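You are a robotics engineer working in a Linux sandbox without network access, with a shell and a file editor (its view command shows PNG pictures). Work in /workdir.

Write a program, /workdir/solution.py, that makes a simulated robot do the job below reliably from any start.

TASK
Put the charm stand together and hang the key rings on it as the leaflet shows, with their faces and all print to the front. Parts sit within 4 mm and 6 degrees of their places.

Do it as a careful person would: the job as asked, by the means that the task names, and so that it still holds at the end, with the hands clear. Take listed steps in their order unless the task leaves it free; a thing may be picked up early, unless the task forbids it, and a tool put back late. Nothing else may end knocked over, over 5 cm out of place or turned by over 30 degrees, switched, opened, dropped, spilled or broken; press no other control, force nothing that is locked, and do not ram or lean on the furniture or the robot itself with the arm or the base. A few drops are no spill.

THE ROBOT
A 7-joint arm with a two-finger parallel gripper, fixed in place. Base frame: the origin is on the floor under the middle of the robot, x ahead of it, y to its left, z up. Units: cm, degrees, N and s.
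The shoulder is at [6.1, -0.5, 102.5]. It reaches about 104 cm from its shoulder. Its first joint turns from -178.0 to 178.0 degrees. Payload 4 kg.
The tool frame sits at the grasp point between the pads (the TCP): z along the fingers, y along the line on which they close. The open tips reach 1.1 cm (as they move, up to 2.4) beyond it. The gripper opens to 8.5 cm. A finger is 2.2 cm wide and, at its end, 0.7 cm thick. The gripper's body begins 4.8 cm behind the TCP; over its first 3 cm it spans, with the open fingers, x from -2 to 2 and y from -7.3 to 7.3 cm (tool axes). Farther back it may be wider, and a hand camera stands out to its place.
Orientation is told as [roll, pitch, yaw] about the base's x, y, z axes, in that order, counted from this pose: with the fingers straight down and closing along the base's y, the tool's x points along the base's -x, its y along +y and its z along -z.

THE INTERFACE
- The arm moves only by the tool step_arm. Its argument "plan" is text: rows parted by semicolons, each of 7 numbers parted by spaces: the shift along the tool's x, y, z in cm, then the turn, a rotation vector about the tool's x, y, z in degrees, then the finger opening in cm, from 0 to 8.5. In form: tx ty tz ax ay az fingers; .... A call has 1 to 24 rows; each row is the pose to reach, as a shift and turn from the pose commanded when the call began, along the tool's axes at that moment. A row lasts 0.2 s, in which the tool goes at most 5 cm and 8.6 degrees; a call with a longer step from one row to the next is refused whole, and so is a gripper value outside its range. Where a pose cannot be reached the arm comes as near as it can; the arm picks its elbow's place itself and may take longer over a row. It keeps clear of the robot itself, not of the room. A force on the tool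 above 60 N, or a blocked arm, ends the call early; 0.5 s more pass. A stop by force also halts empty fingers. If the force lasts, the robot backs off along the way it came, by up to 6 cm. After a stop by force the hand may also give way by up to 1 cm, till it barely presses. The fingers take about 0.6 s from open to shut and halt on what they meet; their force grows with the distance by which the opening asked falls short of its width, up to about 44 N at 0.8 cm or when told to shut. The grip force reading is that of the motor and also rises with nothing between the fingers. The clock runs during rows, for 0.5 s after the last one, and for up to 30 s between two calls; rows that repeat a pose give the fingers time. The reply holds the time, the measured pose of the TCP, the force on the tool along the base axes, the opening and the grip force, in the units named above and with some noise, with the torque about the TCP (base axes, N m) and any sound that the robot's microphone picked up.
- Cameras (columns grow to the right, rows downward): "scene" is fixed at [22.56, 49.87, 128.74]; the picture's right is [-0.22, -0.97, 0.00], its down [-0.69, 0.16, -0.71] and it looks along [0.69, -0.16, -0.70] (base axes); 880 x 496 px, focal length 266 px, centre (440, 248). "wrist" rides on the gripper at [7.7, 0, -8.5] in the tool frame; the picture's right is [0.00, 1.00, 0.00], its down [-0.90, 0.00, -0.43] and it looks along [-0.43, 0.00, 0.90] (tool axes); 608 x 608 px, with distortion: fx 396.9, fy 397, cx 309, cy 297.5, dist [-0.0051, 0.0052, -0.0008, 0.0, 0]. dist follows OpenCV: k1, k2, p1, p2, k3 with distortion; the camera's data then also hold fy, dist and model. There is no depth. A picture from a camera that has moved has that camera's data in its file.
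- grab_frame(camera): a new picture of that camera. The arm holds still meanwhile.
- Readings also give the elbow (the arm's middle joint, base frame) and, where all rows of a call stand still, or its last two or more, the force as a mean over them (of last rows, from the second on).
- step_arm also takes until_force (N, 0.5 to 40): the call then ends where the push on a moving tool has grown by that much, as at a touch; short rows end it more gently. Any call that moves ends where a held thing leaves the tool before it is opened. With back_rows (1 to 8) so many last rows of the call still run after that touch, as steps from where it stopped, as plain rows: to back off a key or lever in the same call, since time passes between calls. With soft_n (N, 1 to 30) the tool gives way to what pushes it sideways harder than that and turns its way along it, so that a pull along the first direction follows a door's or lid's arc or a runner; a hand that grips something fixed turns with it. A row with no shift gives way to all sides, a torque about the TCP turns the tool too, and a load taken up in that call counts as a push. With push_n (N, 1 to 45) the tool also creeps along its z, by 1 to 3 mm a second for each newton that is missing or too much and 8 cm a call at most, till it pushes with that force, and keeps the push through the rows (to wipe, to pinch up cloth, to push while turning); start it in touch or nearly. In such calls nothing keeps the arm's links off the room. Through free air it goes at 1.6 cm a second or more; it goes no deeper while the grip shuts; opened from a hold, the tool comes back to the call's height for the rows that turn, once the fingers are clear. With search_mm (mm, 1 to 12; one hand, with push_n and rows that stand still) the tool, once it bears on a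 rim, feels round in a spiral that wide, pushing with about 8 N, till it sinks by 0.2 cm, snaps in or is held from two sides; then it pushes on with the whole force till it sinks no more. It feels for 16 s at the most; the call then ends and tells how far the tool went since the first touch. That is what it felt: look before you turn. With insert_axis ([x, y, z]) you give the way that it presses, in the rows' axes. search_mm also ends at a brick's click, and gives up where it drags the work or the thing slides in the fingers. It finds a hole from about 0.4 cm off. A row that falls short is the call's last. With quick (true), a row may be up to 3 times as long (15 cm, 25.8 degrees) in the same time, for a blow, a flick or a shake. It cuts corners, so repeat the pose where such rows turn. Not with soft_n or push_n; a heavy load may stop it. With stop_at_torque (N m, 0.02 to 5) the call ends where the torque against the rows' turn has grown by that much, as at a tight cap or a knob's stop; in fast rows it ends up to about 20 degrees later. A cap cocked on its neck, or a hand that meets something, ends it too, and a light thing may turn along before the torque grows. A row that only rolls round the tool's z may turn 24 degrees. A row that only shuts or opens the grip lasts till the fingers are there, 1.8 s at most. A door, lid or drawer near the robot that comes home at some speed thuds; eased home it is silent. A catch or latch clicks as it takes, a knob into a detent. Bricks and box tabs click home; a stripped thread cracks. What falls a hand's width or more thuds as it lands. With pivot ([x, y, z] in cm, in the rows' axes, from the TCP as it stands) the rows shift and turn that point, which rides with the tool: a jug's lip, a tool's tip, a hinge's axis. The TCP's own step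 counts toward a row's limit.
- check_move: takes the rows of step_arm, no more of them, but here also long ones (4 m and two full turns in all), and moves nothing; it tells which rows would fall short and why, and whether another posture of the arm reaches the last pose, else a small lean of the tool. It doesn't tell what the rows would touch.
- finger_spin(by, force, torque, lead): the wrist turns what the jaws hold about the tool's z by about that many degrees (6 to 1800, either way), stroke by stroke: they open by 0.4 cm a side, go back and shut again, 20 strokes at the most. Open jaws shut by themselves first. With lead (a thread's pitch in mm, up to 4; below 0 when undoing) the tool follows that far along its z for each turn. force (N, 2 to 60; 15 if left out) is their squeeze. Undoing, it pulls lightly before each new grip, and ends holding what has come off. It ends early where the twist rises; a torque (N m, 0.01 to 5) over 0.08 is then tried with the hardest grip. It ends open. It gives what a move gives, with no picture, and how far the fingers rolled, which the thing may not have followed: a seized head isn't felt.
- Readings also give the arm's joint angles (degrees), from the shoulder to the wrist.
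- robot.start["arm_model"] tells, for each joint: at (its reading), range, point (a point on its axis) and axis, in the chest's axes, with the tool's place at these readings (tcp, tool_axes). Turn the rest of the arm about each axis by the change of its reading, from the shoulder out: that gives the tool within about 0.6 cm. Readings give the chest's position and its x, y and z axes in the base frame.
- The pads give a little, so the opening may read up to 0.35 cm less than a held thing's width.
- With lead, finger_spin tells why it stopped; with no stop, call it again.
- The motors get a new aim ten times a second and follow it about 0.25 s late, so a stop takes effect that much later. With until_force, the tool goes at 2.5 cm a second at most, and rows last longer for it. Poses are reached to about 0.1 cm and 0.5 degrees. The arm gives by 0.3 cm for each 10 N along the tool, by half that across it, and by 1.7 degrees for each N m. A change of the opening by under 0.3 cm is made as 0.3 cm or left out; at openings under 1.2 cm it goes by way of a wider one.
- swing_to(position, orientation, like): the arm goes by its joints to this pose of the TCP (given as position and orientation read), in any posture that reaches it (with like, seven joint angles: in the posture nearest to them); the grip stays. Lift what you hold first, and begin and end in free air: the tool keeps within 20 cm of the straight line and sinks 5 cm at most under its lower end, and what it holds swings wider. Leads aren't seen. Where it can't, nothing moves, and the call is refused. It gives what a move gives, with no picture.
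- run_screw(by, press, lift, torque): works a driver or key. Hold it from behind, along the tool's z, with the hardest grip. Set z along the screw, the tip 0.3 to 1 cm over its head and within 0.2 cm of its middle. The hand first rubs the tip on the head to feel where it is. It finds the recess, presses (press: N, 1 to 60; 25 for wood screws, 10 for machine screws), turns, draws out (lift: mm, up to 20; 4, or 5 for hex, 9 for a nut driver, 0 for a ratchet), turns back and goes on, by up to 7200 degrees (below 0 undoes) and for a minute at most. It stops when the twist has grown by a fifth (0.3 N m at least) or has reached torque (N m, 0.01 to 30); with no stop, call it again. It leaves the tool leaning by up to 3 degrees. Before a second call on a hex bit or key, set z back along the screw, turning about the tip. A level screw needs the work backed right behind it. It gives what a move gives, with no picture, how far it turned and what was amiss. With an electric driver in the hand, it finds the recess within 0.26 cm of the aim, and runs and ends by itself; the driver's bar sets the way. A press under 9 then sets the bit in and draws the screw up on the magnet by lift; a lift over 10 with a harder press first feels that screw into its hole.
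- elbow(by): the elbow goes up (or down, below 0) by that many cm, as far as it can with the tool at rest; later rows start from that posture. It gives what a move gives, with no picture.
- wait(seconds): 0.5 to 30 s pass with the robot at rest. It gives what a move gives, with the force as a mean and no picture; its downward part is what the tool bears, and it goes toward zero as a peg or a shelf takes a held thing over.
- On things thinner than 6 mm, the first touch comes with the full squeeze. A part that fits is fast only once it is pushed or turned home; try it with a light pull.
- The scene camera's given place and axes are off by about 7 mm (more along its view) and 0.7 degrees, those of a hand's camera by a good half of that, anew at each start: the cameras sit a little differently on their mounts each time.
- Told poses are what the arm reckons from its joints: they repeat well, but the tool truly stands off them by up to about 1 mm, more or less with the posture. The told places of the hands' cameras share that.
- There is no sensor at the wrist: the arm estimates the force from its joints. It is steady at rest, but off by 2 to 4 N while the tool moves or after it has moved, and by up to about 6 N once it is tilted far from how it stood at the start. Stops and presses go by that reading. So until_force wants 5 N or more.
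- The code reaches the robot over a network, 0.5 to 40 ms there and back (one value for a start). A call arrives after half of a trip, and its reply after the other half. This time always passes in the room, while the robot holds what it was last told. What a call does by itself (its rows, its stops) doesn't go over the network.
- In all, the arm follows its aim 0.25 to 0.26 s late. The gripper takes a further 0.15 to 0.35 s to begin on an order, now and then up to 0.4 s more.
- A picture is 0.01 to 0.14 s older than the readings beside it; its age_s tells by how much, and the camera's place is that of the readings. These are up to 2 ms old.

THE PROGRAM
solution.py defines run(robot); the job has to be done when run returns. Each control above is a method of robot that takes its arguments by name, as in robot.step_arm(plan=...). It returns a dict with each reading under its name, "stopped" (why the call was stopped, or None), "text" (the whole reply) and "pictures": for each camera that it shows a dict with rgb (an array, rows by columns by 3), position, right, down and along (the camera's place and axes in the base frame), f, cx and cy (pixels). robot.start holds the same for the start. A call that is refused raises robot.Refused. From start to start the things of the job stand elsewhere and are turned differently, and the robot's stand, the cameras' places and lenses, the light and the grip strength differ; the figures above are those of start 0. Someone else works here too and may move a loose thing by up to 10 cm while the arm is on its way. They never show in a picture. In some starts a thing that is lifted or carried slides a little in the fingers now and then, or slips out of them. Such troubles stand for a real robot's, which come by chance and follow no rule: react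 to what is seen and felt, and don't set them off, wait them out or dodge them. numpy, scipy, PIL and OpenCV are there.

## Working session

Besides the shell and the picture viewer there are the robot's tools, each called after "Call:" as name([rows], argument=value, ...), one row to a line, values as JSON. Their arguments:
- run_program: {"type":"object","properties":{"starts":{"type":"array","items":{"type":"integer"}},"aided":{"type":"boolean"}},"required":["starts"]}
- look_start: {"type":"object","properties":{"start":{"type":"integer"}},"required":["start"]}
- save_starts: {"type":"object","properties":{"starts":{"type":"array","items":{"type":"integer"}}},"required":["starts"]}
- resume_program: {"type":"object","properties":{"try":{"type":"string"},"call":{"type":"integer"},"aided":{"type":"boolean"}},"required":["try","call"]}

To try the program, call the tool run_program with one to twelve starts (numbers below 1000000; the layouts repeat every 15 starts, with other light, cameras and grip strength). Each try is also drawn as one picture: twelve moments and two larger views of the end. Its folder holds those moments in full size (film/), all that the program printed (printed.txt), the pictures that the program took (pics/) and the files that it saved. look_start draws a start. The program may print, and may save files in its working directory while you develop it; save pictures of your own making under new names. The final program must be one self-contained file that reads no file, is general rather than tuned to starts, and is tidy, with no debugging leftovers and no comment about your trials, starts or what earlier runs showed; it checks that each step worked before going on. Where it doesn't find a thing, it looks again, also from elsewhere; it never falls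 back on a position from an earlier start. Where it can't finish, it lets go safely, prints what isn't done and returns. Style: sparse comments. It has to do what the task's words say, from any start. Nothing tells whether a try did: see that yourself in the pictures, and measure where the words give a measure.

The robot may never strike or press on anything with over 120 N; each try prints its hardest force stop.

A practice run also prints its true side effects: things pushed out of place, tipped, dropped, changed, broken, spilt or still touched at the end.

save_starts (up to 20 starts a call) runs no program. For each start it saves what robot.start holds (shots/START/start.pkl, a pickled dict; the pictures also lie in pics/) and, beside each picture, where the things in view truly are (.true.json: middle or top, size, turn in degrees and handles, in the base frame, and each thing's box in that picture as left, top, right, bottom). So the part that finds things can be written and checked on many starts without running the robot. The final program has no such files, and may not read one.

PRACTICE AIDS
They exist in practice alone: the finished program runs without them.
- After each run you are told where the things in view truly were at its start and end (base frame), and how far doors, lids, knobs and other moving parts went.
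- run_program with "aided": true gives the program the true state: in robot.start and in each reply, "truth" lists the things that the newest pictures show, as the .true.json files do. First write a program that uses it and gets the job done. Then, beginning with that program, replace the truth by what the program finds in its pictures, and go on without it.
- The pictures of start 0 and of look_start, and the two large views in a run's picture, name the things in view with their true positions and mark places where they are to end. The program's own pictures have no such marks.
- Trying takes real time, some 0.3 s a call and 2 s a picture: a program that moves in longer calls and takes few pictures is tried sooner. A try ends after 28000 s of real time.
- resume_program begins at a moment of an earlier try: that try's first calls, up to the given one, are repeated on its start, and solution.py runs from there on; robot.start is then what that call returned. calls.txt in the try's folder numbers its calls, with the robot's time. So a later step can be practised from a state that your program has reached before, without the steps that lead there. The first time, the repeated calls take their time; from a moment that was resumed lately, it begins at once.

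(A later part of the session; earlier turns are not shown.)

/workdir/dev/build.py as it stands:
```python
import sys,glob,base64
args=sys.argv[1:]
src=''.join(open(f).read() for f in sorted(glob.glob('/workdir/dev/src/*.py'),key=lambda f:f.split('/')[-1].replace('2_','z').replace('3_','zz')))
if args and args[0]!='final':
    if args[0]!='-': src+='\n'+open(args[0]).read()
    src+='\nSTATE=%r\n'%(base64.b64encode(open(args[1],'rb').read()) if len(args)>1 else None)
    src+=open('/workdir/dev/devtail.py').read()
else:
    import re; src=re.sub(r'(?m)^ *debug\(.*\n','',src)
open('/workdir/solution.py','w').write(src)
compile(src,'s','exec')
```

```bash
cd /workdir; cp -r dev/src dev/src_ctx11; python3 dev/build.py final; wc solution.py; sed -n 1,420p solution.py
```

```text
  2252  13955 107279 solution.py
"""Builds the charm stand of the leaflet and hangs the key rings on it. Units: cm, degrees, N."""
import contextlib
import copy
import itertools

import cv2
import numpy as np
from scipy import fft, ndimage, sparse
from scipy.sparse.csgraph import dijkstra
from scipy.spatial import ConvexHull, KDTree
from scipy.spatial.transform import Rotation

X, Y, Z = np.eye(3)
TABLE = 74.0


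class Trouble(Exception):
    """A step that can't be done."""


# ---------------------------------------------------------------- frames

def turn(vector):
    return cv2.Rodrigues(np.radians(np.asarray(vector, float)))[0]


def turn_of(R):
    return Rotation.from_matrix(R[:3, :3]).as_rotvec(degrees=True)


def turn_between(a, b):
    axis = np.cross(a, b)
    return turn(axis / (norm(axis) + 1e-9) * np.degrees(np.arctan2(norm(axis), a @ b)))


def frame(p=(0, 0, 0), R=None):
    T = np.eye(4)
    T[:3, 3] = p
    if R is not None:
        T[:3, :3] = R
    return T


def shift(x=0.0, y=0.0, z=0.0):
    return frame((x, y, z))


def flat(x, y, yaw, z=TABLE):
    return frame((x, y, z), turn(Z * yaw))


def nudge(d):
    return frame(d[:3], turn(d[3:6]))


def inv(T):
    return frame(-T[:3, :3].T @ T[:3, 3], T[:3, :3].T)


def carry(T, P):
    return np.asarray(P, float) @ T[:3, :3].T + T[:3, 3]


def gap(A, B):
    """Shift and turn from A to B, in A's axes."""
    D = inv(A) @ B
    return np.r_[D[:3, 3], turn_of(D)]


def yaw_of(T):
    return np.degrees(np.arctan2(T[1, 0], T[0, 0]))


def wrap(a):
    return (a + 180.0) % 360.0 - 180.0


def norm(v):
    return np.linalg.norm(v, axis=-1)


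def heading(a):
    return np.array([np.cos(np.radians(a)), np.sin(np.radians(a)), 0.0])


# ---------------------------------------------------------------- shapes

class Shape:
    """Edge samples for fitting to pictures, and boxes for hiding and for clearance.

    A sample has a point P, a tangent T, a darker side D if that is known, and a radius R if it is a wire's side."""

    def __init__(self, pitch=0.3, on_hand=False):
        self.pitch, self.on_hand = pitch, on_hand
        self.P, self.T, self.D = (np.zeros((0, 3)) for _ in range(3))
        self.edge, self.R = np.zeros(0, int), np.zeros(0)
        self.boxes = np.zeros((0, 2, 3))

    def samples(self, P, T, dark=0.0, radius=0.0):
        self.edge = np.r_[self.edge, np.full(len(P), self.edge[-1] + 1 if len(self.edge) else 0)]
        self.P = np.r_[self.P, P]
        self.T = np.r_[self.T, T + 0 * P]
        self.D = np.r_[self.D, dark + 0 * P]
        self.R = np.r_[self.R, radius + 0 * P[:, 0]]
        return self

    def wire(self, radius):
        """Makes the last edge the middle of a round wire."""
        last = self.edge == self.edge[-1]
        self.R[last] = radius
        return self.samples(self.P[last], self.T[last], radius=-radius)

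    def curve(self, points):
        points = np.array(points, float)
        gone = np.r_[0, np.cumsum(norm(np.diff(points, axis=0)))]
        P = np.stack([np.interp(np.arange(0, gone[-1], self.pitch), gone, c) for c in points.T], 1)
        T = np.gradient(P, axis=0)
        return self.samples(P, T / norm(T)[:, None])

    def line(self, a, b, dark=0.0):
        a, b = np.array(a, float), np.array(b, float)
        n = max(3, int(norm(b - a) / self.pitch))
        t = (np.arange(n) + 1.0) / (n + 1)
        return self.samples(a + t[:, None] * (b - a), (b - a) / norm(b - a), dark)

    def rect(self, x, y, z, dark=False):
        c = np.array([(x[0], y[0], z), (x[1], y[0], z), (x[1], y[1], z), (x[0], y[1], z)], float)
        for a, b in zip(c, np.roll(c, -1, 0)):
            self.line(a, b, np.cross(Z, b - a) / norm(b - a) * dark)
        return self

    def circle(self, centre, r, u=X, v=Y, dark=False):
        a = np.linspace(0, 2 * np.pi, max(12, int(2 * np.pi * r / self.pitch)), endpoint=False)[:, None]
        out = np.cos(a) * u + np.sin(a) * v
        return self.samples(centre + r * out, np.cos(a) * v - np.sin(a) * u, -out * dark)

    def prism(self, outline, u, v, w, half):
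        c = np.array([a * u + b * v for a, b in outline])
        for a, b in zip(c, np.roll(c, -1, 0)):
            self.line(a - w * half, a + w * half)
            if norm(b - a) > 0.28:
                self.line(a - w * half, b - w * half).line(a + w * half, b + w * half)
        return self

    def box(self, x, y, z):
        lo_hi = np.sort(np.array([x, y, z], float), axis=1).T
        self.boxes = np.r_[self.boxes, [[lo_hi.mean(0), (lo_hi[1] - lo_hi[0]) / 2]]]
        return self

    @property
    def corners(self):
        return self.boxes[:, None, 0] + self.boxes[:, None, 1] * list(itertools.product((-1, 1), repeat=3))

    @property
    def outline(self):
        """Points all round it."""
        return np.r_[self.corners.reshape(-1, 3), self.P[::6]]

    @property
    def flanks(self):
        """The lower edges of its first box."""
        (x, y, z), s = self.corners[0, ::7].T, Shape()
        s.boxes = self.boxes
        return s.rect(x, y, z[0])

    @property
    def middle(self):
        return (self.outline.min(0) + self.outline.max(0)) / 2

    @property
    def radius(self):
        return norm(self.outline - self.middle).max()

    def slab(self, x, y, top):
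        self.rect((-x, x), (-y, y), top).box((-x, x), (-y, y), (0, top))
        return self


def blocked(eye, P, T, boxes, grow=-0.02):
    """Which points the boxes (in frame T) hide from the eye."""
    Ti = inv(T)
    o = carry(Ti, eye)
    d = carry(Ti, P) - o
    d = np.where(np.abs(d) < 1e-9, 1e-9, d)[:, None]
    a = (boxes[:, 0] - boxes[:, 1] - grow - o) / d
    b = (boxes[:, 0] + boxes[:, 1] + grow - o) / d
    near, far = np.minimum(a, b).max(2), np.maximum(a, b).min(2)
    return ((near < far) & (near < 1) & (far > 0)).any(1)


def box_distance(P, T, boxes):
    q = np.abs(carry(inv(T), P)[..., None, :] - boxes[:, 0]) - boxes[:, 1]
    return (norm(np.maximum(q, 0)) + np.minimum(q.max(-1), 0)).min(-1)


# ---------------------------------------------------------------- the kit
# Each part has x to the right, y to the back and z up from its foot.

BASE_TOP, SLOT_X, SLOT_Y, RECESS, TAG_SLOT_Y = 2.4, 11.2, 3.0, (6.2, -5.5), -6.6
TAB, STEP_TOP, PANEL_TOP, NOTCH = 1.9, 13.1, 21.9, 1.43
NOTCHES = ((-3.0, STEP_TOP), (1.0, PANEL_TOP), (3.6, PANEL_TOP))
RAIL_TOP, HEADER_TOP, PEGS, PEG_Z = 3.2, 7.8, (-7.5, -2.5, 2.5, 7.5), 2.2
HALF = 0.45
RING_Z, RING_R, HANG = 4.55, 1.22, 0.87
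TAG_DEPTH, RECESS_DEPTH, LAP = 1.0, 0.5, 2 * NOTCH
TAG_TOP, DISH_TOP, DISH_R, HOLDER_TOP, PANEL_BLOCK_TOP = 4.2, 2.2, 2.6, 1.5, 2.4
LEAFLET_REST = frame(Z * (TABLE + 0.55), turn(X * -30))
RACK_SLOTS = [(x, y) for y in (-3.0, 3.0) for x in (-9.3, -3.1, 3.1, 9.3)]


def notch(middle, rim, floor):
    side = [(0.65, rim), (0.48, rim + 0.17 * np.sign(floor - rim)), (0.48, floor)]
    return [(middle - d, z) for d, z in side] + [(middle + d, z) for d, z in side[::-1]]


def base_shape():
    s = Shape().slab(13.5, 8.5, BASE_TOP)
    for side in (-1, 1):
        s.rect(side * SLOT_X + np.array([-0.48, 0.48]), (SLOT_Y - 3.52, SLOT_Y + 3.52), BASE_TOP, dark=True)
        s.circle((side * RECESS[0], RECESS[1], BASE_TOP), 2.15, dark=True)
    return s.rect((-2.55, 2.55), (TAG_SLOT_Y - 0.18, TAG_SLOT_Y + 0.18), BASE_TOP, dark=True)


def panel_shape():
    low, mid, high = (notch(y, top, top - NOTCH) for y, top in NOTCHES)
    outline = [(-5.2, TAB), (-5.2, STEP_TOP), *low, (-0.8, STEP_TOP), (-0.8, PANEL_TOP), *mid, *high,
               (5.2, PANEL_TOP), (5.2, TAB)]
    s = Shape(0.25).prism(outline, Y, Z, X, HALF)
    for (y0, z0), (y1, z1) in zip(outline, outline[1:]):
        if y0 != y1:
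            s.box((-HALF, HALF), (y0, y1), (TAB, min(z0, z1)))
    return s.box((-HALF, HALF), (-3.5, 3.5), (0, TAB + 1))


def board_shape(top):
    outline = [(-13, 0), *notch(-SLOT_X, 0, NOTCH), *notch(SLOT_X, 0, NOTCH), (13, 0)]
    s = Shape(0.25).prism(outline + [(13, top), (-13, top)], X, Z, Y, HALF)
    for (x0, z0), (x1, z1) in zip(outline, outline[1:]):
        if x0 != x1:
            s.box((x0, x1), (-HALF, HALF), (max(z0, z1), top))
    return s


def rail_shapes():
    """The rail, and apart from it the edges of its pegs."""
    rail, pegs = board_shape(RAIL_TOP), Shape(0.25).box((-13, 13), (-HALF, HALF), (0, RAIL_TOP))
    for x in PEGS:
        for r, y0, y1 in ((0.225, -0.5, -2.6), (0.4, -2.65, -3.15)):
            pegs.line((x, y0, PEG_Z), (x, y1, PEG_Z)).wire(r)
            rail.box((x - 0.8 * r, x + 0.8 * r), (y0, y1), (PEG_Z - 0.8 * r, PEG_Z + 0.8 * r))
    return rail, pegs


def board_holder_shape():
    s = Shape().slab(3.5, 8.7, 0.52)
    for y, side in itertools.product((-6, 0, 6), (-1, 1)):
        rib = (-3.5, 3.5), (y + 0.5 * side, y + 1.3 * side)
        s.rect(*rib, 1.62).box(*rib, (0, 1.62))
    return s


def rack_shape():
    s = Shape().slab(12.5, 4.5, HOLDER_TOP)
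    for x, y in RACK_SLOTS:
        s.rect((x - 2.1, x + 2.1), (y - 0.51, y + 0.51), HOLDER_TOP, dark=True)
    return s


def tag_shape():
    s = Shape(0.2).prism([(-2.5, 0), (2.5, 0), (2.5, TAG_TOP), (-2.5, TAG_TOP)], X, Z, Y, 0.15)
    return s.box((-2.5, 2.5), (-0.15, 0.15), (0, TAG_TOP))


def dish_shape():
    s = Shape(0.25).circle(Z * DISH_TOP, DISH_R).circle(Z * DISH_TOP, 2.27)
    for x, y in ((2.6, 1.0), (2.3, 1.8), (1.8, 2.3), (1.0, 2.6)):
        s.box((-x, x), (-y, y), (0, DISH_TOP - 0.05))
    return s


def charm_shape(ear):
    s = Shape(0.15).circle(Z * RING_Z, RING_R, X, Z).wire(0.09)
    half = [(0, 0), (0.8, 0.03), (1.3, 0.16), (1.68, 0.42), (1.87, 0.8), (1.92, 1.4), *ear, (0.8, 2.78), (0.2, 2.83)]
    for side in (-1, 1):
        for y in (-0.38, 0.38):
            s.curve([(side * x, y, z) for x, z in half])
        s.line((side * ear[1][0], -0.38, ear[1][1]), (side * ear[1][0], 0.38, ear[1][1]))
        s.circle((side * 1.45, -0.39, 2.68), 0.21, X, Z).circle((side * 0.82, -0.39, 1.8), 0.16, X, Z, dark=True)
    s.circle((0, -0.39, 1.0), 0.52, 1.18 * X, Z)
    for x, z in ((1.0, (0.05, 2.78)), (1.5, (0.3, 2.78)), (1.85, (0.8, 2.7))):
        s.box((-x, x), (-0.39, 0.39), z)
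    for x, z, _ in (RING_R * heading(a) for a in range(0, 181, 45)):
        s.box((x - 0.02, x + 0.02), (-0.02, 0.02), (RING_Z + z - 0.02, RING_Z + z + 0.02))
    return s


def leaflet_shape():
    s = Shape(0.6).line((-21, 0, 0), (21, 0, 0))
    for x in (-21, 21):
        s.line((x, 0, 0), (x, 0, 20))
    for z in (0.9, 13.9):
        s.line((-20.1, 0, z), (20.1, 0, z))
    return s.box((-21, 21), (0.05, 12), (0, 29.7))


def group(members):
    """One shape made of several (shape, frame), all squarely set to it."""
    s = Shape()
    for shape, T in members:
        for e in np.unique(shape.edge):
            i = shape.edge == e
            s.samples(carry(T, shape.P[i]), shape.T[i] @ T[:3, :3].T, shape.D[i] @ T[:3, :3].T, shape.R[i])
        s.boxes = np.r_[s.boxes, np.stack([carry(T, shape.boxes[:, 0]), shape.boxes[:, 1] @ np.abs(T[:3, :3].T)], 1)]
    return s


BASE, PANEL, HEADER, RACK = base_shape(), panel_shape(), board_shape(HEADER_TOP), rack_shape()
(RAIL, RAIL_PEGS), TAG, DISH, LEAFLET = rail_shapes(), tag_shape(), dish_shape(), leaflet_shape()
CAT = charm_shape([(1.9, 2.1), (1.83, 2.9), (1.68, 3.42)])
BEAR = charm_shape([(1.87, 2.2), (2.0, 2.65), (1.9, 2.98), (1.6, 3.18), (1.25, 3.16), (1.0, 2.98)])
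PANEL_BLOCK, TAG_BLOCK = Shape().slab(6.5, 5.0, PANEL_BLOCK_TOP), Shape(0.2).slab(3.5, 1.8, HOLDER_TOP)
BOARD_BLOCK = board_holder_shape()
POT = Shape(0.25).circle(Z * 3.1, 1.7).box((-1.7, 1.7), (-1.0, 1.0), (0, 3.05)).box((-1.0, 1.0), (-1.7, 1.7), (0, 3.05))
PANEL_SEATS = [shift(-3.8, 0, 0.5), shift(3.8, 0, 0.5)]
BOARD_SEATS = [shift(0, y, 0.5) for y in (-6.0, 0.0, 6.0)]
TAG_SEAT = shift(z=0.4)

# Where the leaflet puts the parts, in the base's frame.
PANEL_PLACES = [shift(side * SLOT_X, SLOT_Y, BASE_TOP - TAB) for side in (-1, 1)]
BOARD_PLACES = [shift(0, SLOT_Y + y, BASE_TOP - TAB + top - LAP) for y, top in NOTCHES]
DISH_PLACES = {'pink': shift(-RECESS[0], RECESS[1], BASE_TOP - RECESS_DEPTH),
               'green': shift(RECESS[0], RECESS[1], BASE_TOP - RECESS_DEPTH)}
TAG_PLACE = shift(0, TAG_SLOT_Y, BASE_TOP - TAG_DEPTH)
CHARM_PLACES = [(colour, rail @ shift(x, -1.7, PEG_Z - HANG - RING_Z))
                for rail, row in zip(BOARD_PLACES, (('orange', 'green') * 2, ('blue', 'yellow') * 2))
                for x, colour in zip(PEGS, row)]


# ---------------------------------------------------------------- the hand

PIXEL_ORIGIN = -0.5


def tip_reach(width):
    """How far the finger tips stand beyond the TCP."""
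    return np.sqrt(5.75 ** 2 - (width / 2 - 0.57) ** 2) - 3.3


def finger_balls(width):
    h, e = width / 2, tip_reach(width)
    a = 0.8 * (1 - width / 8.5)
    inner, outer = (h + 0.75, e - 4.45), (h + 2.45, e - 5.1)
    knuckle = (3.06 + 3.15 * np.cos(a) + 0.38 * np.sin(a), -8.35 + 3.15 * np.sin(a) - 0.38 * np.cos(a))
    rods = [((h + 0.36, e - 0.36), (h + 0.7, e - 3.4), 0.36, 0.7, 1.1, 6), (inner, outer, 0.7, 0.6, 1.5, 3),
            ((1.32, -7.75), inner, 0.65, 0.65, 2.0, 6), (outer, knuckle, 0.6, 0.75, 2.0, 6),
            (knuckle, (3.06, -8.35), 0.75, 0.9, 1.5, 3)]
    balls = []
    for p, q, r0, r1, half, count in rods:
        for t in np.linspace(0, 1, count):
            (y, z), r = np.add(p, t * np.subtract(q, p)), r0 + t * (r1 - r0)
            balls += [(x, side * y, z, r) for x in (r - half, 0, half - r) for side in (-1, 1)]
    return np.array(balls)


def body_balls():
    balls = [(0, y, -6.6, 1.9) for y in (-1.5, 0, 1.5)]
    balls += [(x, y, -5.3, 0.55) for x in (-1.2, 1.2) for y in np.linspace(-1.6, 1.6, 5)]
    balls += [(0, 0, -z, 3.9) for z in np.arange(10.5, 32, 2.5)]
    balls += [(2.6 * np.cos(a), 2.6 * np.sin(a), -9.2, 1.3) for a in np.arange(0, 6.2, np.pi / 4)]
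    balls += [(8.2, 0, -9.6, 2.0), (6.0, 0, -11.0, 1.0)]
    balls += [(-4.9, y, z, 1.4) for y in (-0.7, 0.7) for z in (-9.1, -10.8)]
    balls += [(5.7, y, -15.2, 1.8) for y in (-3.4, -1.1, 1.1, 3.4)]
    return np.array(balls)


BODY_BALLS, PAD_BALLS = body_balls(), 36


def hand_balls(width):
    """The hand as spheres (x, y, z, radius) in the tool's frame."""
    return np.r_[finger_balls(width), BODY_BALLS]


def hand_depth(view):
    """For each pixel, how far off the hand is there."""
    depth = np.full(view.rgb.shape[:2], 1e4, np.float32)
    balls = hand_balls(view.width)
    balls = balls[(balls[:, 2] > -10) & (balls[:, 0] < 5)]
    Q = carry(inv(view.cam) @ view.tool, balls[:, :3])
    for q, uv, r in sorted(zip(Q, view.pixels(Q), balls[:, 3]), key=lambda ball: ball[2] - ball[0][2]):
        if q[2] > 2:
            cv2.circle(depth, (int(uv[0]), int(uv[1])), int((r + 0.2) * view.f[0] / q[2]), q[2] - r - 0.5, -1)
    return depth


def pad_shape(width):
    s = Shape(0.15, on_hand=True)
    e = tip_reach(width)
    for y in (-width / 2, width / 2):
        s.line((0.9, y, e - 0.02), (-0.7, y, e - 0.02), -Z).line((-1.05, y, e - 0.4), (-1.05, y, e - 3.5), X)
    return s


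# ---------------------------------------------------------------- pictures

DOWNWARD = np.diag([-1.0, 1.0, -1.0])


def tool_frame(reading):
    R = Rotation.from_euler('xyz', reading['orientation'], degrees=True).as_matrix()
    return frame(reading['position'], R @ DOWNWARD)


class View:
    """A picture with its camera. `mount` is the camera's true frame within its told one."""

    def __init__(self, pic, tool, width, mount=None):
        u, _, vt = np.linalg.svd(np.array([pic['right'], pic['down'], pic['along']], float).T)
        self.told = frame(pic['position'], u @ vt)
        self.tool, self.width = tool, width
```

```bash
cd /workdir; sed -n 420,960p solution.py
```

```text
        self.tool, self.width = tool, width
        self.f = np.array([pic['f'], pic.get('fy', pic['f'])])
        self.centre = np.array([pic['cx'], pic['cy']])
        self.dist = np.asarray(pic.get('dist', np.zeros(5)), float)
        self.rgb = np.ascontiguousarray(pic['rgb'][..., :3])
        self.smooth = cv2.GaussianBlur(self.rgb.astype(np.float32), (0, 0), 0.6)
        self.size = np.array(self.rgb.shape[1::-1])
        self.cast = np.ones(3, np.float32)
        self.remount(np.eye(4) if mount is None else mount)

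    def remount(self, mount):
        self.mount = mount
        self.hand = hand_depth(self)

    def unmasked(self):
        """The picture for looking at what is between the pads, which they don't hide."""
        view = copy.copy(self)
        view.hand = np.full_like(self.hand, 1e4)
        return view

    @property
    def cam(self):
        return self.told @ self.mount

    @property
    def eye(self):
        return self.cam[:3, 3]

    def pixels(self, Q):
        """Pixels of points given in the camera's frame."""
        z = np.maximum(Q[..., 2], 1e-3)
        x, y = np.clip(Q[..., 0] / z, -3, 3), np.clip(Q[..., 1] / z, -3, 3)
        k1, k2, p1, p2, k3 = self.dist[:5]
        r = np.minimum(x * x + y * y, 2.0)
        g = 1 + r * (k1 + r * (k2 + r * k3))
        uv = np.stack([x * g + 2 * p1 * x * y + p2 * (r + 2 * x * x),
                       y * g + p1 * (r + 2 * y * y) + 2 * p2 * x * y], -1)
        return uv * self.f + self.centre + PIXEL_ORIGIN

    def project(self, P):
        return self.pixels(carry(inv(self.cam), P))

    def rays(self, uv):
        uv = np.asarray(uv, float)
        Q = np.concatenate([(uv - self.centre) / self.f, np.ones(uv.shape[:-1] + (1,))], -1)
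        for _ in range(2):
            Q[..., :2] += (uv - self.pixels(Q)) / self.f
        return Q @ self.cam[:3, :3].T

    def on_level(self, uv, z):
        d = self.rays(uv)
        return self.eye + d * (z - self.eye[2]) / np.minimum(d[..., 2:], -1e-3)

    def open_at(self, uv, depth=1e3):
        """Which pixels lie in the picture and, at that depth, are not behind the hand."""
        inside = ((uv > 3) & (uv < self.size - 4)).all(-1)
        ij = np.clip(np.rint(uv), 0, self.size - 1).astype(int)
        return inside & (self.hand[ij[..., 1], ij[..., 0]] > depth)

    def sample(self, uv, image=None):
        image = self.smooth if image is None else image
        grid = uv.reshape(uv.shape[0], -1, 2).astype(np.float32)
        out = cv2.remap(image, grid[..., 0], grid[..., 1], cv2.INTER_LINEAR, borderMode=cv2.BORDER_REPLICATE)
        return out.reshape(uv.shape[:-1] + image.shape[2:])


def in_sight(view, shape, T, others):
    """The visible edge samples: their indices, pixels, directions, spacings in pixels and depths."""
    P = carry(T, shape.P)
    uv = view.project(P)
    along = view.project(P + 0.05 * shape.T @ T[:3, :3].T) - uv
    step = norm(along) / 0.05 * shape.pitch
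    depth = (P - view.eye) @ view.cam[:3, 2]
    ok = (view.open_at(uv, depth) | shape.on_hand) & (step > 0.4) & (depth > 1)
    for U, boxes in [(T, shape.boxes), *others]:
        if len(boxes) and ok.any():
            ok[ok] = ~blocked(view.eye, P[ok], U, boxes)
    t = along[ok] / norm(along[ok])[:, None]
    return np.flatnonzero(ok), uv[ok], t, step[ok], depth[ok]


def sweep(view, shape, T, moves, others=()):
    """How well the shape lies on the picture's edges after each of the moves, from 0 to 1."""
    i, _, t, step, depth = in_sight(view, shape, T, others)
    if not len(i):
        return np.zeros(len(moves))
    n = t[:, ::-1] * (-1, 1)
    uv = view.project(np.einsum('mab,nb->mna', moves[:, :3, :3], carry(T, shape.P[i])) + moves[:, None, :3, 3])
    uv += n * (shape.R[i] * view.f[0] / depth)[:, None]
    a, b = (np.log(view.sample(uv + 2 * side * n) + 20) for side in (-1, 1))
    contrast = np.abs(a - b).max(2) * view.open_at(uv, depth)
    weight = np.minimum(step / 2.5, 1) / np.maximum(np.bincount(shape.edge[i])[shape.edge[i]], 3) ** 0.75
    return (contrast / (contrast + 0.12)) @ weight / weight.sum()


def find_edges(view, shape, T, reach, others=()):
    """Looks across each visible edge sample for the picture's edge.

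    Gives the samples' indices, the pixels found, the normals, and how plainly each was and could be seen."""
    i, uv, t, step, depth = in_sight(view, shape, T, others)
    if not len(i):
        return i, np.zeros((0, 2)), np.zeros((0, 2)), np.zeros(0), np.zeros(0)
    n = t[:, ::-1] * (-1, 1)
    dark = np.sign(((view.project(carry(T, shape.P[i] + 0.05 * shape.D[i])) - uv) * n).sum(1))
    flank = n * (shape.R[i] * view.f[0] / depth)[:, None]
    uv = uv + flank
    s = np.arange(-reach - 2, reach + 2.01, 0.5)
    grid = uv[:, None, None] + s[:, None, None] * n[:, None, None] + np.array([-1.0, 0, 1])[:, None] * t[:, None, None]
    colour = view.sample(grid).mean(2)
    slope = (colour[:, 2:] - colour[:, :-2]) / (40 + colour[:, 1:-1].mean(2, keepdims=True)) * 100
    light = slope.mean(2)
    strength = np.sqrt(light ** 2 + 4 * ((slope - light[..., None]) ** 2).mean(2))
    strength[light * dark[:, None] > 0] = 0
    s = s[2:-2]
    a, b, c = strength[:, :-2], strength[:, 1:-1], strength[:, 2:]
    score = np.where((b >= a) & (b > c) & (b > 2.0), np.sqrt(b) / (1 + (s / (0.6 * reach)) ** 2), 0)
    k, row = score.argmax(1), np.arange(len(i))
    a, b, c = a[row, k], b[row, k], c[row, k]
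    found = uv + n * (s[k] + 0.25 * (a - c) / np.minimum(a - 2 * b + c, -1e-6))[:, None]
    weight = (score[row, k] > 0) * (view.open_at(found, depth) | shape.on_hand) * np.minimum(b / 6, 1)

    # Parallel edges of the shape that nearly coincide in the picture can't be told apart.
    pairs = KDTree(uv).query_pairs(np.hypot(2.5, step.max()), output_type='ndarray')
    a, b = np.r_[pairs, pairs[:, ::-1]].T
    across, lengthwise = (np.abs(((uv[a] - uv[b]) * axis[a]).sum(1)) for axis in (n, t))
    twin = (across < 2.5) & (lengthwise < step[a]) & (np.abs((t[a] * t[b]).sum(1)) > 0.9)
    twin &= shape.edge[i[a]] != shape.edge[i[b]]
    worth = np.minimum(step / 2.5, 1) * np.where(np.isin(row, a[twin]), 0.15, 1.0)
    return i, found - flank, n, weight * worth, worth


class Fit:
    """Fits parameters x so that shapes lie on the edges of pictures.

    `scene(x)` lists (view, shape, the shape's frame, the camera's frame, others that hide it).
    `spread` is how far each parameter is expected to lie from zero."""

    def __init__(self, scene, spread, reaches=(6, 4, 2.5, 2), start=None):
        spread = np.asarray(spread, float)
        self.x = np.zeros(len(spread)) if start is None else np.array(start, float)
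        for reach in reaches:
            self.matches = [find_edges(v, s, v.cam @ inv(cam) @ T, reach, others)
                            for v, s, T, cam, others in scene(self.x)]
            weight = np.concatenate([m[3] for m in self.matches])
            r = self.misses(scene, self.x)
            J = np.stack([(self.misses(scene, self.x + 1e-3 * e) - r) * 1e3 for e in np.eye(len(spread))], 1)
            d = np.zeros(len(spread))
            for soft in np.geomspace(0.8, 0.22, 6) * reach:
                w = weight / (1 + ((r + J @ d) / soft) ** 2) ** 2
                H = J.T @ (J * w[:, None]) + np.diag(1 / spread ** 2)
                d = -np.linalg.solve(H, J.T @ (w * r) + (self.x / spread ** 2))
            self.x = self.x + d
        self.doubt = np.sqrt(np.diag(np.linalg.inv(H)))

        # The share of the visible edges that were found in place; a long edge counts little more than a short one.
        worth, slack = [], []
        for (v, s, T, cam, _), (i, *_, plain) in zip(scene(self.x), self.matches):
            worth.append(plain / np.sqrt(np.maximum(np.bincount(s.edge[i], plain)[s.edge[i]], 3)))
            slack.append(np.clip(0.06 * v.f[0] / norm(carry(T, s.P[i]) - cam[:3, 3]), 1, 2.5))
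        worth = np.concatenate(worth)
        worth, miss = worth * (weight > 0) / (worth.sum() + 0.1), np.abs(r + J @ d) / np.concatenate(slack)
        self.seen, self.share, self.snugness = len(miss), worth @ (miss < 1), worth @ (1 / (1 + 4 * miss ** 2))

    def misses(self, scene, x):
        return np.concatenate([((v.pixels(carry(inv(cam) @ T, s.P[i])) - found) * n).sum(1)
                               for (v, s, T, cam, _), (i, found, n, *_) in zip(scene(x), self.matches)])


# ---------------------------------------------------------------- finding things

HUES = {'orange': (8, 32), 'yellow': (36, 62), 'green': (95, 158), 'teal': (158, 190), 'blue': (198, 235),
        'pink': (318, 353), 'red': (340, 368)}


def settle(views, shape, T, spread=(1, 1, 0.1, 0.01, 0.01, 4), reaches=(9, 6, 4, 2.5, 2.5), others=(), axes=None):
    """The frame near T in which the shape fits the pictures best, and that fit.

    `spread` counts along and about `axes`, by default the room's at T's origin."""
    axes = frame(T[:3, 3]) if axes is None else axes
    within = inv(axes) @ T
    fit = Fit(lambda x: [(v, shape, axes @ nudge(x) @ within, v.cam, others) for v in views], spread, reaches)
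    return nudge(gap(np.eye(4), axes @ nudge(fit.x) @ within)), fit


def steps_grid(**spans):
    """All steps with these shifts (x, y, z) and turns (a, b, c)."""
    return np.array(list(itertools.product(*[spans.get(name, [0.0]) for name in 'xyzabc'])))


NUDGES = steps_grid(x=np.arange(-1.5, 1.6, 0.25), y=np.arange(-1.5, 1.6, 0.25), c=np.arange(-4, 4.1))


def hunt(views, shape, T, spread, steps, others=(), axes=None, enough=1.0):
    """Like `settle`, but also from the most promising of the steps along and about the axes."""
    axes = frame(T[:3, 3]) if axes is None else axes
    found = [settle(views, shape, T, spread, (6, 4, 2.5, 2.5), others, axes)]
    if found[0][1].share >= enough:
        return found[0]
    moves = np.tile(np.eye(4), (len(steps), 1, 1))
    moves[:, :3, :3], moves[:, :3, 3] = Rotation.from_rotvec(steps[:, 3:], degrees=True).as_matrix(), steps[:, :3]
    moves = axes @ moves @ inv(axes)
    score = np.concatenate([sum(sweep(v, shape, T, part, others) for v in views)
                            for part in np.array_split(moves, len(moves) * len(shape.P) // 400000 + 1)])
    for _ in range(min(10, len(steps))):
        k = score.argmax()
        score[norm((steps - steps[k]) / (0.25, 0.25, 0.25, 2, 2, 2)) < 1] = 0
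        found.append(settle(views, shape, moves[k] @ T, spread, (6, 4, 2.5, 2.5), others, moves[k] @ axes))

    def worth(U, fit):
        toll = np.abs(gap(axes, U @ inv(T) @ axes)) @ (0.06, 0.06, 0.025, 0.006, 0.006, 0.006)
        return fit.snugness * (fit.seen > 0.4 * found[0][1].seen) - toll

    return max(found, key=lambda f: worth(*f))


def tinted(view, colour, least=0.4):
    """Where the picture has that strong colour."""
    h, s, v = cv2.split(cv2.cvtColor(view.smooth / 255 / view.cast, cv2.COLOR_RGB2HSV))
    lo, hi = HUES[colour]
    return (((h - lo) % 360 <= hi - lo) & (s > least) & (v > 0.08)).astype(np.float32)


class Plan:
    """Level maps of what pictures show, as seen from above."""

    def __init__(self, views, middle=(56, 18), radius=64, cell=0.3):
        self.views, self.cell = views, cell
        self.size = cv2.getOptimalDFTSize(int(2 * radius / cell))
        self.corner = np.array(middle[:2]) - cell * self.size / 2
        self.grid = self.corner + cell * np.moveaxis(np.mgrid[:self.size, :self.size], 0, -1)
        self.spectra = {}

    def mean(self, z, layer):
        """The mean over the pictures of `layer(view, pixels)` at that height."""
        total, count = 0, 0
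        for v in self.views:
            uv = v.project(np.dstack([self.grid, np.full(self.grid.shape[:2], z)]))
            seen = cv2.erode(v.open_at(uv).astype(np.uint8), np.ones((3, 3)))
            total, count = total + layer(v, uv) * seen, count + seen
        return total / np.maximum(count, 1)

    @staticmethod
    def grain(view, uv):
        """Edges as complex numbers: twice their normal's angle, with a length from 0 to 1."""
        c = np.log(view.sample(uv) + 12)
        c = 2.5 * c - 1.5 * c.mean(2, keepdims=True)
        g = (cv2.Scharr(c, -1, 0, 1) + 1j * cv2.Scharr(c, -1, 1, 0)) / 32
        return (g * g).mean(2) / ((np.abs(g) ** 2).mean(2) + 0.06 ** 2)

    def spectrum(self, z):
        if z not in self.spectra:
            self.spectra[z] = fft.fft2(self.mean(z, self.grain).astype(np.complex64))
        return self.spectra[z]

    def peaks(self, score, count, apart=2.0):
        score, out = score.copy(), []
        for _ in range(count):
            i = np.unravel_index(score.argmax(), score.shape)
            out.append((score[i], self.grid[i]))
            cv2.circle(score, (int(i[1]), int(i[0])), int(apart / self.cell), -9, -1)
        return out

    def guesses(self, shape, rest, yaws, count, where=1.0):
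        """Likely frames of a shape that stands as in `rest`, but shifted and turned, by its upper edges."""
        P, T = carry(rest, shape.P), shape.T @ rest[:3, :3].T
        top = (np.abs(T[:, 2]) < 0.1) & ~blocked(rest[:3, 3] + 1e4 * Z, P + 0.1 * Z, rest, shape.boxes, 0.02)
        P, T = P[top], T[top]
        spot = (P[:, 0] - rest[0, 3] + 1j * (P[:, 1] - rest[1, 3])) / self.cell
        sense = -(T[:, 0] + 1j * T[:, 1]) ** 2
        weight = 1 - 0.5 * (sense * sense.mean().conj()).real
        levels = np.round(P[:, 2] / 0.3) * 0.3
        found = []
        for yaw in yaws:
            spin, total = np.exp(1j * np.radians(yaw)), 0
            for z in np.unique(levels):
                at, kernel = spot[levels == z] * spin, np.zeros((self.size, self.size), np.complex64)
                np.add.at(kernel, (np.rint(at.real).astype(int), np.rint(at.imag).astype(int)),
                          (weight * sense)[levels == z] * spin ** 2)
                total = total + self.spectrum(z) * fft.fft2(kernel).conj()
            score = fft.ifft2(total).real / weight.sum() * where
            found += [(s, frame((*xy, rest[2, 3]), turn(Z * yaw) @ rest[:3, :3])) for s, xy in self.peaks(score, 3)]
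        kept = []
        for s, T in sorted(found, key=lambda f: -f[0]):
            if len(kept) < count and all(norm(gap(T, U)[:3]) > 2 or norm(gap(T, U)[3:]) > 12 for U in kept):
                kept.append(T)
        return kept


def best_fit(views, shape, guesses, least, others=()):
    """The frame that fits best among those near the guesses, or None."""
    fits = [settle(views, shape, T, reaches=(6, 4, 2.5), others=others) for T in guesses]
    fits = [(fit.share, T) for T, fit in fits if fit.seen > 0.2 * len(shape.P) and fit.share > least]
    return settle(views, shape, max(fits, key=lambda f: f[0])[1], others=others)[0] if fits else None


def both_ways(frames):
    return [T @ frame(R=turn(Z * a)) for T in frames for a in (0, 180)]


def lens_shift(views, pads, lens):
    """The shift of the camera from `lens` (its frame on the tool) that puts the pads on their edges."""
    light = [cv2.GaussianBlur(np.log(v.smooth.mean(2) + 20), (0, 0), 1.5) for v in views]
    slope = np.mean([np.clip(np.stack(np.gradient(m)[::-1], -1), -0.08, 0.08) for m in light], 0)
    span = np.arange(-1.4, 1.41, 0.07)
    shifts = np.stack(np.meshgrid(span, span, 1.3 * span[::2]), -1).reshape(-1, 1, 3)
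    view, Q = views[0], carry(inv(lens), pads.P)
    along = view.pixels(carry(inv(lens), pads.P + 0.05 * pads.T)) - view.pixels(Q)
    n = along[:, ::-1] * (-1, 1) / norm(along)[:, None]
    n *= -np.sign(((view.pixels(carry(inv(lens), pads.P + 0.05 * pads.D)) - view.pixels(Q)) * n).sum(1))[:, None]
    weight = n / np.bincount(pads.edge)[pads.edge, None]
    score = [(view.sample(view.pixels(Q - part), slope) * weight).sum((1, 2)) for part in np.array_split(shifts, 20)]
    return shifts[np.concatenate(score).argmax(), 0]


def calibrate(views):
    """Finds how the camera truly sits from the base and the open finger pads.

    Gives the camera's frame within its told one and, unless the base isn't seen, within the true tool frame."""
    pads = pad_shape(views[0].width)
    lens = LENS @ nudge(np.mean([gap(LENS, inv(v.tool) @ v.told) for v in views], 0))

    def scene(base, x):
        T = base @ nudge([x[9], x[10], x[11], 0, 0, x[12]])
        return [item for v in views for item in ((v, pads, v.told @ inv(lens) @ frame(x[6:9]), v.told @ nudge(x), ()),
                                                 (v, BASE, T, v.told @ nudge(x), ()))]

    start = np.r_[lens_shift(views, pads, lens), np.zeros(10)]
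    for v in views:
        v.remount(nudge(start))
    spread = [0.6] * 3 + [0.5] * 3 + [0.02] * 3 + [1, 1, 0.1, 2]
    fits = [Fit(lambda x: scene(T, x), spread, (10, 8, 6, 4, 2.5, 2), start)
            for T in both_ways(Plan(views).guesses(BASE, flat(0, 0, 0), range(0, 180, 2), 2))]
    fit = max(fits, key=lambda f: f.share)
    if fit.share < 0.65:
        return np.eye(4), None
    for v in views:
        v.remount(nudge(fit.x))
    return nudge(fit.x), frame(-fit.x[6:9]) @ lens @ nudge(fit.x)


# ---------------------------------------------------------------- finding a part that has fallen

DIRECTIONS = np.array([heading(137.5 * i) * np.sqrt(1 - z * z) + Z * z for i, z in enumerate(np.arange(0.5, 48) / 48)])


def filling(shape, count=40):
    """Points inside a shape."""
    rng, bulk = np.random.default_rng(0), shape.boxes[:, 1].prod(1)
    boxes = shape.boxes[rng.choice(len(bulk), count, p=bulk / bulk.sum())]
    return boxes[:, 0] + boxes[:, 1] * rng.uniform(-0.8, 0.8, (count, 3))


def chroma(rgb):
    c = np.log(rgb + 12)
    return c - c.mean(-1, keepdims=True)


def tint_of(views, shape, T, others):
    """The colour of a part, whatever the shade."""
    P, colours = carry(T, filling(shape, 200)), []
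    for view in views:
        uv = view.project(P)
        shown = view.open_at(uv) & ~np.any([blocked(view.eye, P, U, boxes) for U, boxes in others], 0)
        colours.append(chroma(view.sample(uv))[shown])
    return np.median(np.concatenate([*colours, [0 * Z]]), 0)


def likeness(view, tint, radius):
    """How much more like that colour each pixel is than what lies round it, from 0 to 1."""
    like = np.exp(-(norm(chroma(view.smooth) - tint) / (0.06 + 0.25 * norm(tint))) ** 2).astype(np.float32)
    return np.maximum(like - cv2.blur(like, (int(50 * radius),) * 2), 0)


def strange_edges(view, things):
    """For each pixel, the distance to the nearest edge that isn't one of the things', and that edge's normal."""
    light = np.log(cv2.GaussianBlur(view.smooth, (0, 0), 0.8) + 20)
    gx, gy = cv2.Scharr(light, -1, 1, 0) / 32, cv2.Scharr(light, -1, 0, 1) / 32
    edges = cv2.Canny((gx * 1000).astype(np.int16), (gy * 1000).astype(np.int16), 15, 30, L2gradient=True) > 0
    angle = np.angle(((gx + 1j * gy) ** 2).sum(2)) / 2
    for thing, shape in [(t, shape) for t in things for shape in (t.shape, t.shape.flanks)]:
        _, uv, t, step, _ = in_sight(view, shape, thing.T, [(o.T, o.shape.boxes) for o in things if o is not thing])
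        course = np.full(edges.shape, np.nan, np.float32)
        for p, d, length in zip(uv, t, step):
            ends = np.rint([p - d * length / 2, p + d * length / 2]).astype(int).tolist()
            cv2.line(course, *map(tuple, ends), float(np.arctan2(d[1], d[0])), 4)
        edges &= ~(np.abs(np.cos(course - angle)) < 0.3)
    away, (i, j) = ndimage.distance_transform_edt(~edges, return_indices=True)
    return np.dstack([away, np.cos(angle[i, j]), np.sin(angle[i, j])])


def covered(view, things):
    """Where the picture shows one of the things."""
    mask = np.zeros(view.rgb.shape[:2], np.uint8)
    for thing in things:
        for Q in carry(inv(view.cam) @ thing.T, thing.shape.corners):
            if Q[:, 2].min() > 1:
                cv2.fillConvexPoly(mask, cv2.convexHull(np.rint(view.pixels(Q)).astype(np.int32)), 1)
    return mask > 0


class Heap:
    """A block of space over the table, with the signs of a part in it: edges in each direction, and its colour."""

    def __init__(self, views, shape, tint, middle, things):
        self.shape, self.inside, self.radius = shape, filling(shape, 50), shape.radius
        self.cell = cell = 0.25 + 0.013 * self.radius
        self.rim, self.wide, self.high = int(self.radius / cell) + 2, int((22 + self.radius) / cell), int(4 / cell)
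        self.size = self.wide + 2 * self.rim
        self.levels = self.high + int(min(2 * self.radius, 13) / cell) + 2
        self.corner = np.r_[middle[:2] - cell * self.size / 2, TABLE]
        self.above = np.mean([v.eye - middle for v in views], 0)
        grid = self.corner + cell * np.mgrid[:self.size, :self.size, :1].reshape(3, -1).T
        maps = [np.dstack([strange_edges(v, things), np.minimum(likeness(v, tint, self.radius), 1 - 0.7 * covered(v, things))])
                for v in views]
        self.signs = np.zeros((len(DIRECTIONS) + 1, self.levels, len(grid)), np.int16)
        for level in range(self.levels):
            P = grid + Z * (level * cell + 1e-3)
            signs = np.prod([self.evidence(P, *seen) for seen in zip(views, maps)], 0) ** (1 / len(views))
            signs[-1, distances([(t.T, t.shape.boxes) for t in things], P, 0) < -0.1] = -1
            self.signs[:, level] = 100 * signs
        lengths = np.bincount(shape.edge)[shape.edge]
        self.order = np.argsort(np.random.default_rng(0).exponential(size=len(lengths)) * lengths ** 0.4)[:200]
        self.shown = np.array([~blocked(100 * d, shape.P[self.order], np.eye(4), shape.boxes, -0.08)
                               for d in np.r_[DIRECTIONS, -DIRECTIONS]])
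        self.outline = shape.outline - shape.middle

    def evidence(self, P, view, maps):
        """What one picture tells of each sign at these points."""
        uv = view.project(P)
        column, row = np.clip(np.rint(uv), 0, view.size - 1).astype(int).T
        away, nx, ny, like = maps[row, column].T
        plane = np.cross(P - view.eye, np.c_[-ny, nx] @ view.cam[:3, :2].T)
        miss = away * norm(P - view.eye) / view.f[0] / (1.3 * self.cell)
        edges = np.exp(-miss ** 2 - (DIRECTIONS @ plane.T / norm(plane) / 0.35) ** 2)
        return 0.2 + np.where(view.open_at(uv), np.r_[edges, [like]], 0.3)

    def place(self, R):
        """How well the part fits where it fits best when turned like that, and its frame there."""
        shape, turned = self.shape, self.outline @ R[2]
        if np.ptp(turned) / self.cell > self.levels - self.high - 2:
            return 0, frame()
        i = self.order[self.shown[(np.r_[DIRECTIONS, -DIRECTIONS] @ (self.above @ R)).argmax()]][:70]
        kinds = np.r_[np.abs(shape.T[i] @ R.T @ DIRECTIONS.T).argmax(1), np.full(len(self.inside), -1)]
        P = (np.r_[shape.P[i], self.inside] - shape.middle) @ R.T - Z * turned.min()
        x, y, z = np.maximum(np.rint(P / self.cell) + (self.rim, self.rim, 0), 0).astype(int).T
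        total = np.zeros((self.high, self.wide * self.size), np.int16)
        for kind, level, at in zip(kinds.tolist(), z.tolist(), (x * self.size + y).tolist()):
            total += self.signs[kind, level:level + self.high, at:at + total.shape[1]]
        total = total.reshape(self.high, self.wide, -1)[..., :self.wide]
        z, x, y = np.unravel_index(total.argmax(), total.shape)
        p = self.corner + self.cell * np.array([x + self.rim, y + self.rim, z]) - Z * turned.min()
        return total[z, x, y] / len(kinds), frame(p, R) @ frame(-shape.middle)

    def guesses(self, count):
        """Likely frames of the part; attitudes in which it lies low are tried the most."""
        rng = np.random.default_rng(0)
        turns = Rotation.from_quat(rng.normal(size=(60000, 4))).as_matrix()
        height = -(turns[:, 2] @ self.outline[ConvexHull(self.outline).vertices].T).min(1)
        odds = np.exp(-(height - height.min()) / 1.2) + 0.01
        turns = turns[rng.choice(len(turns), int(400 * self.radius) + 1000, False, odds / odds.sum())]
        extent, found = np.ptp(self.outline, axis=0), []
        play = 100 / (extent.sum() - extent)
        for kept, scale in ((40, 1.2), (25, 0.8), (count, 0.5), (count, 0)):
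            ranked, found = sorted(found + [self.place(R) for R in turns], key=lambda f: -f[0]), []
            for score, T in ranked[:1500]:
                if len(found) < kept and all(norm(misfit(self.shape, U, T) / np.r_[1, 1, 1, 2 * play]) > 1 for _, U in found):
                    found.append((score, T))
            turns = [T[:3, :3] @ turn(rng.normal(size=3) * play * scale) for _, T in found for _ in range(30)]
        return [T for _, T in found]


def print_on(view, shape, T, side, others):
    """How plainly that side of a flat part (-1 is its front) bears print, and how far up its colour lies.

    Both are 0 where the picture doesn't tell."""
    centre, half = shape.boxes[shape.boxes[:, 1].prod(1).argmax()]
    x, z = np.meshgrid(*[np.arange(-0.7 * h, 0.7 * h, 0.1) for h in half[::2]])
    P = carry(T, centre + np.dstack([x, 0 * x + side * half[1], z]))
    uv, eye = view.project(P), carry(inv(T), view.eye) - centre
    shown = view.open_at(uv) & ~np.any([blocked(view.eye, P.reshape(-1, 3), *o, 0.2) for o in others], 0).reshape(x.shape)
    if side * eye[1] < 0.3 * norm(eye) or shown.mean() < 0.5:
        return np.zeros(2)
    ink, tint = np.log(view.sample(uv) + 20).mean(2) * (1 if shape is HEADER else -1), chroma(view.sample(uv))
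    marks = np.percentile(cv2.morphologyEx(ink, cv2.MORPH_TOPHAT, np.ones((7, 7)))[shown], 98)
    odd = norm(tint - np.median(tint[shown], 0)) * shown
    return np.array([np.clip(marks - 0.18, -0.1, 0.1), (odd * z).mean() / half[2]])


def right_way_round(views, shape, T, others, hint):
    """Of the frames in which a flat part's outline is the same, the one that agrees with its print or pegs."""
    if shape in (PANEL, DISH):
        return T
    flips = (0 * Z, Z) if shape in (CAT, BEAR) else (0 * Z, Z, X, Y)
    frames = [T @ frame(Z * shape.middle, turn(180 * axis)) @ frame(-Z * shape.middle) for axis in flips]

    def agreement(U):
        details = {RAIL: (RAIL, RAIL_PEGS), HEADER: (HEADER,)}.get(shape, ())
        edges = [find_edges(v, detail, U, 2.5, others) for v in views for detail in details]
        front, back = (sum(print_on(v, shape, U, side, others) for v in views) * (shape is not RAIL) for side in (-1, 1))
        return (sum((seen - 0.8 * due).sum() for *_, seen, due in edges) / 100
                + front[0] - back[0] + front[1] * (shape is TAG) - 1e-4 * norm(gap(hint, U)[3:]))

    return max(frames, key=agreement)


def register(views, sites):
    """Turns each camera a little and slides the sites (shape, frame, others) till all agree; gives their frames."""
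    count = 2 * len(views)

    def unpack(x):
        return ([frame(R=turn((*angles, 0))) for angles in x[:count].reshape(-1, 2)],
                [T @ flat(*step, 0) for (_, T, _), step in zip(sites, x[count:].reshape(-1, 3))])

    def scene(x):
        turns, frames = unpack(x)
        return [(view, shape, T, view.cam @ R, others)
                for view, R in zip(views, turns) for (shape, _, others), T in zip(sites, frames)]

    fit = Fit(scene, [0.1] * count + [0.4, 0.4, 1.5] * len(sites), (9, 6, 4, 2.5, 2.5))
    turns, frames = unpack(fit.x * (fit.share > 0.5))
    for view, R in zip(views, turns):
        view.remount(view.mount @ R)
    return frames


def find_fallen(views, shape, tint, middle, things, hints):
    """The frame of a part that lies somewhere about `middle`, perhaps as in one of the hints; or None."""
    others = [(t.T, t.shape.boxes) for t in things]

    def rated(T, sunk):
        T, fit = max((settle(views, shape, T, (0.5, 0.5, 0.5, 8, 8, 8), reaches, others, T @ frame(shape.middle))
                      for reaches in ((9, 6, 4, 2.5, 2.5), (4, 3, 2.5, 2.5))), key=lambda f: f[1].snugness)
        afloat = distances(others, carry(T, shape.outline), 0).min()
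        toll = 0.1 * np.clip(max(afloat, -afloat - sunk) - 0.3, 0, 2) + (fit.seen < 0.4 * len(shape.P))
        toll += shape is DISH and norm(tint_of(views, shape, T, others) - tint) > 0.6 * norm(tint)
        return fit.snugness - toll, fit.share - toll, T

    found = [rated(hunt(views, shape, T, (0.4, 0.4, 0.4, 3, 3, 3), NUDGES, others, frame(carry(T, shape.middle)), 0.85)[0], 2)
             for T in hints]
    if max(share for _, share, _ in found) < 0.85:
        heap = Heap(views, shape, tint, middle, things)
```

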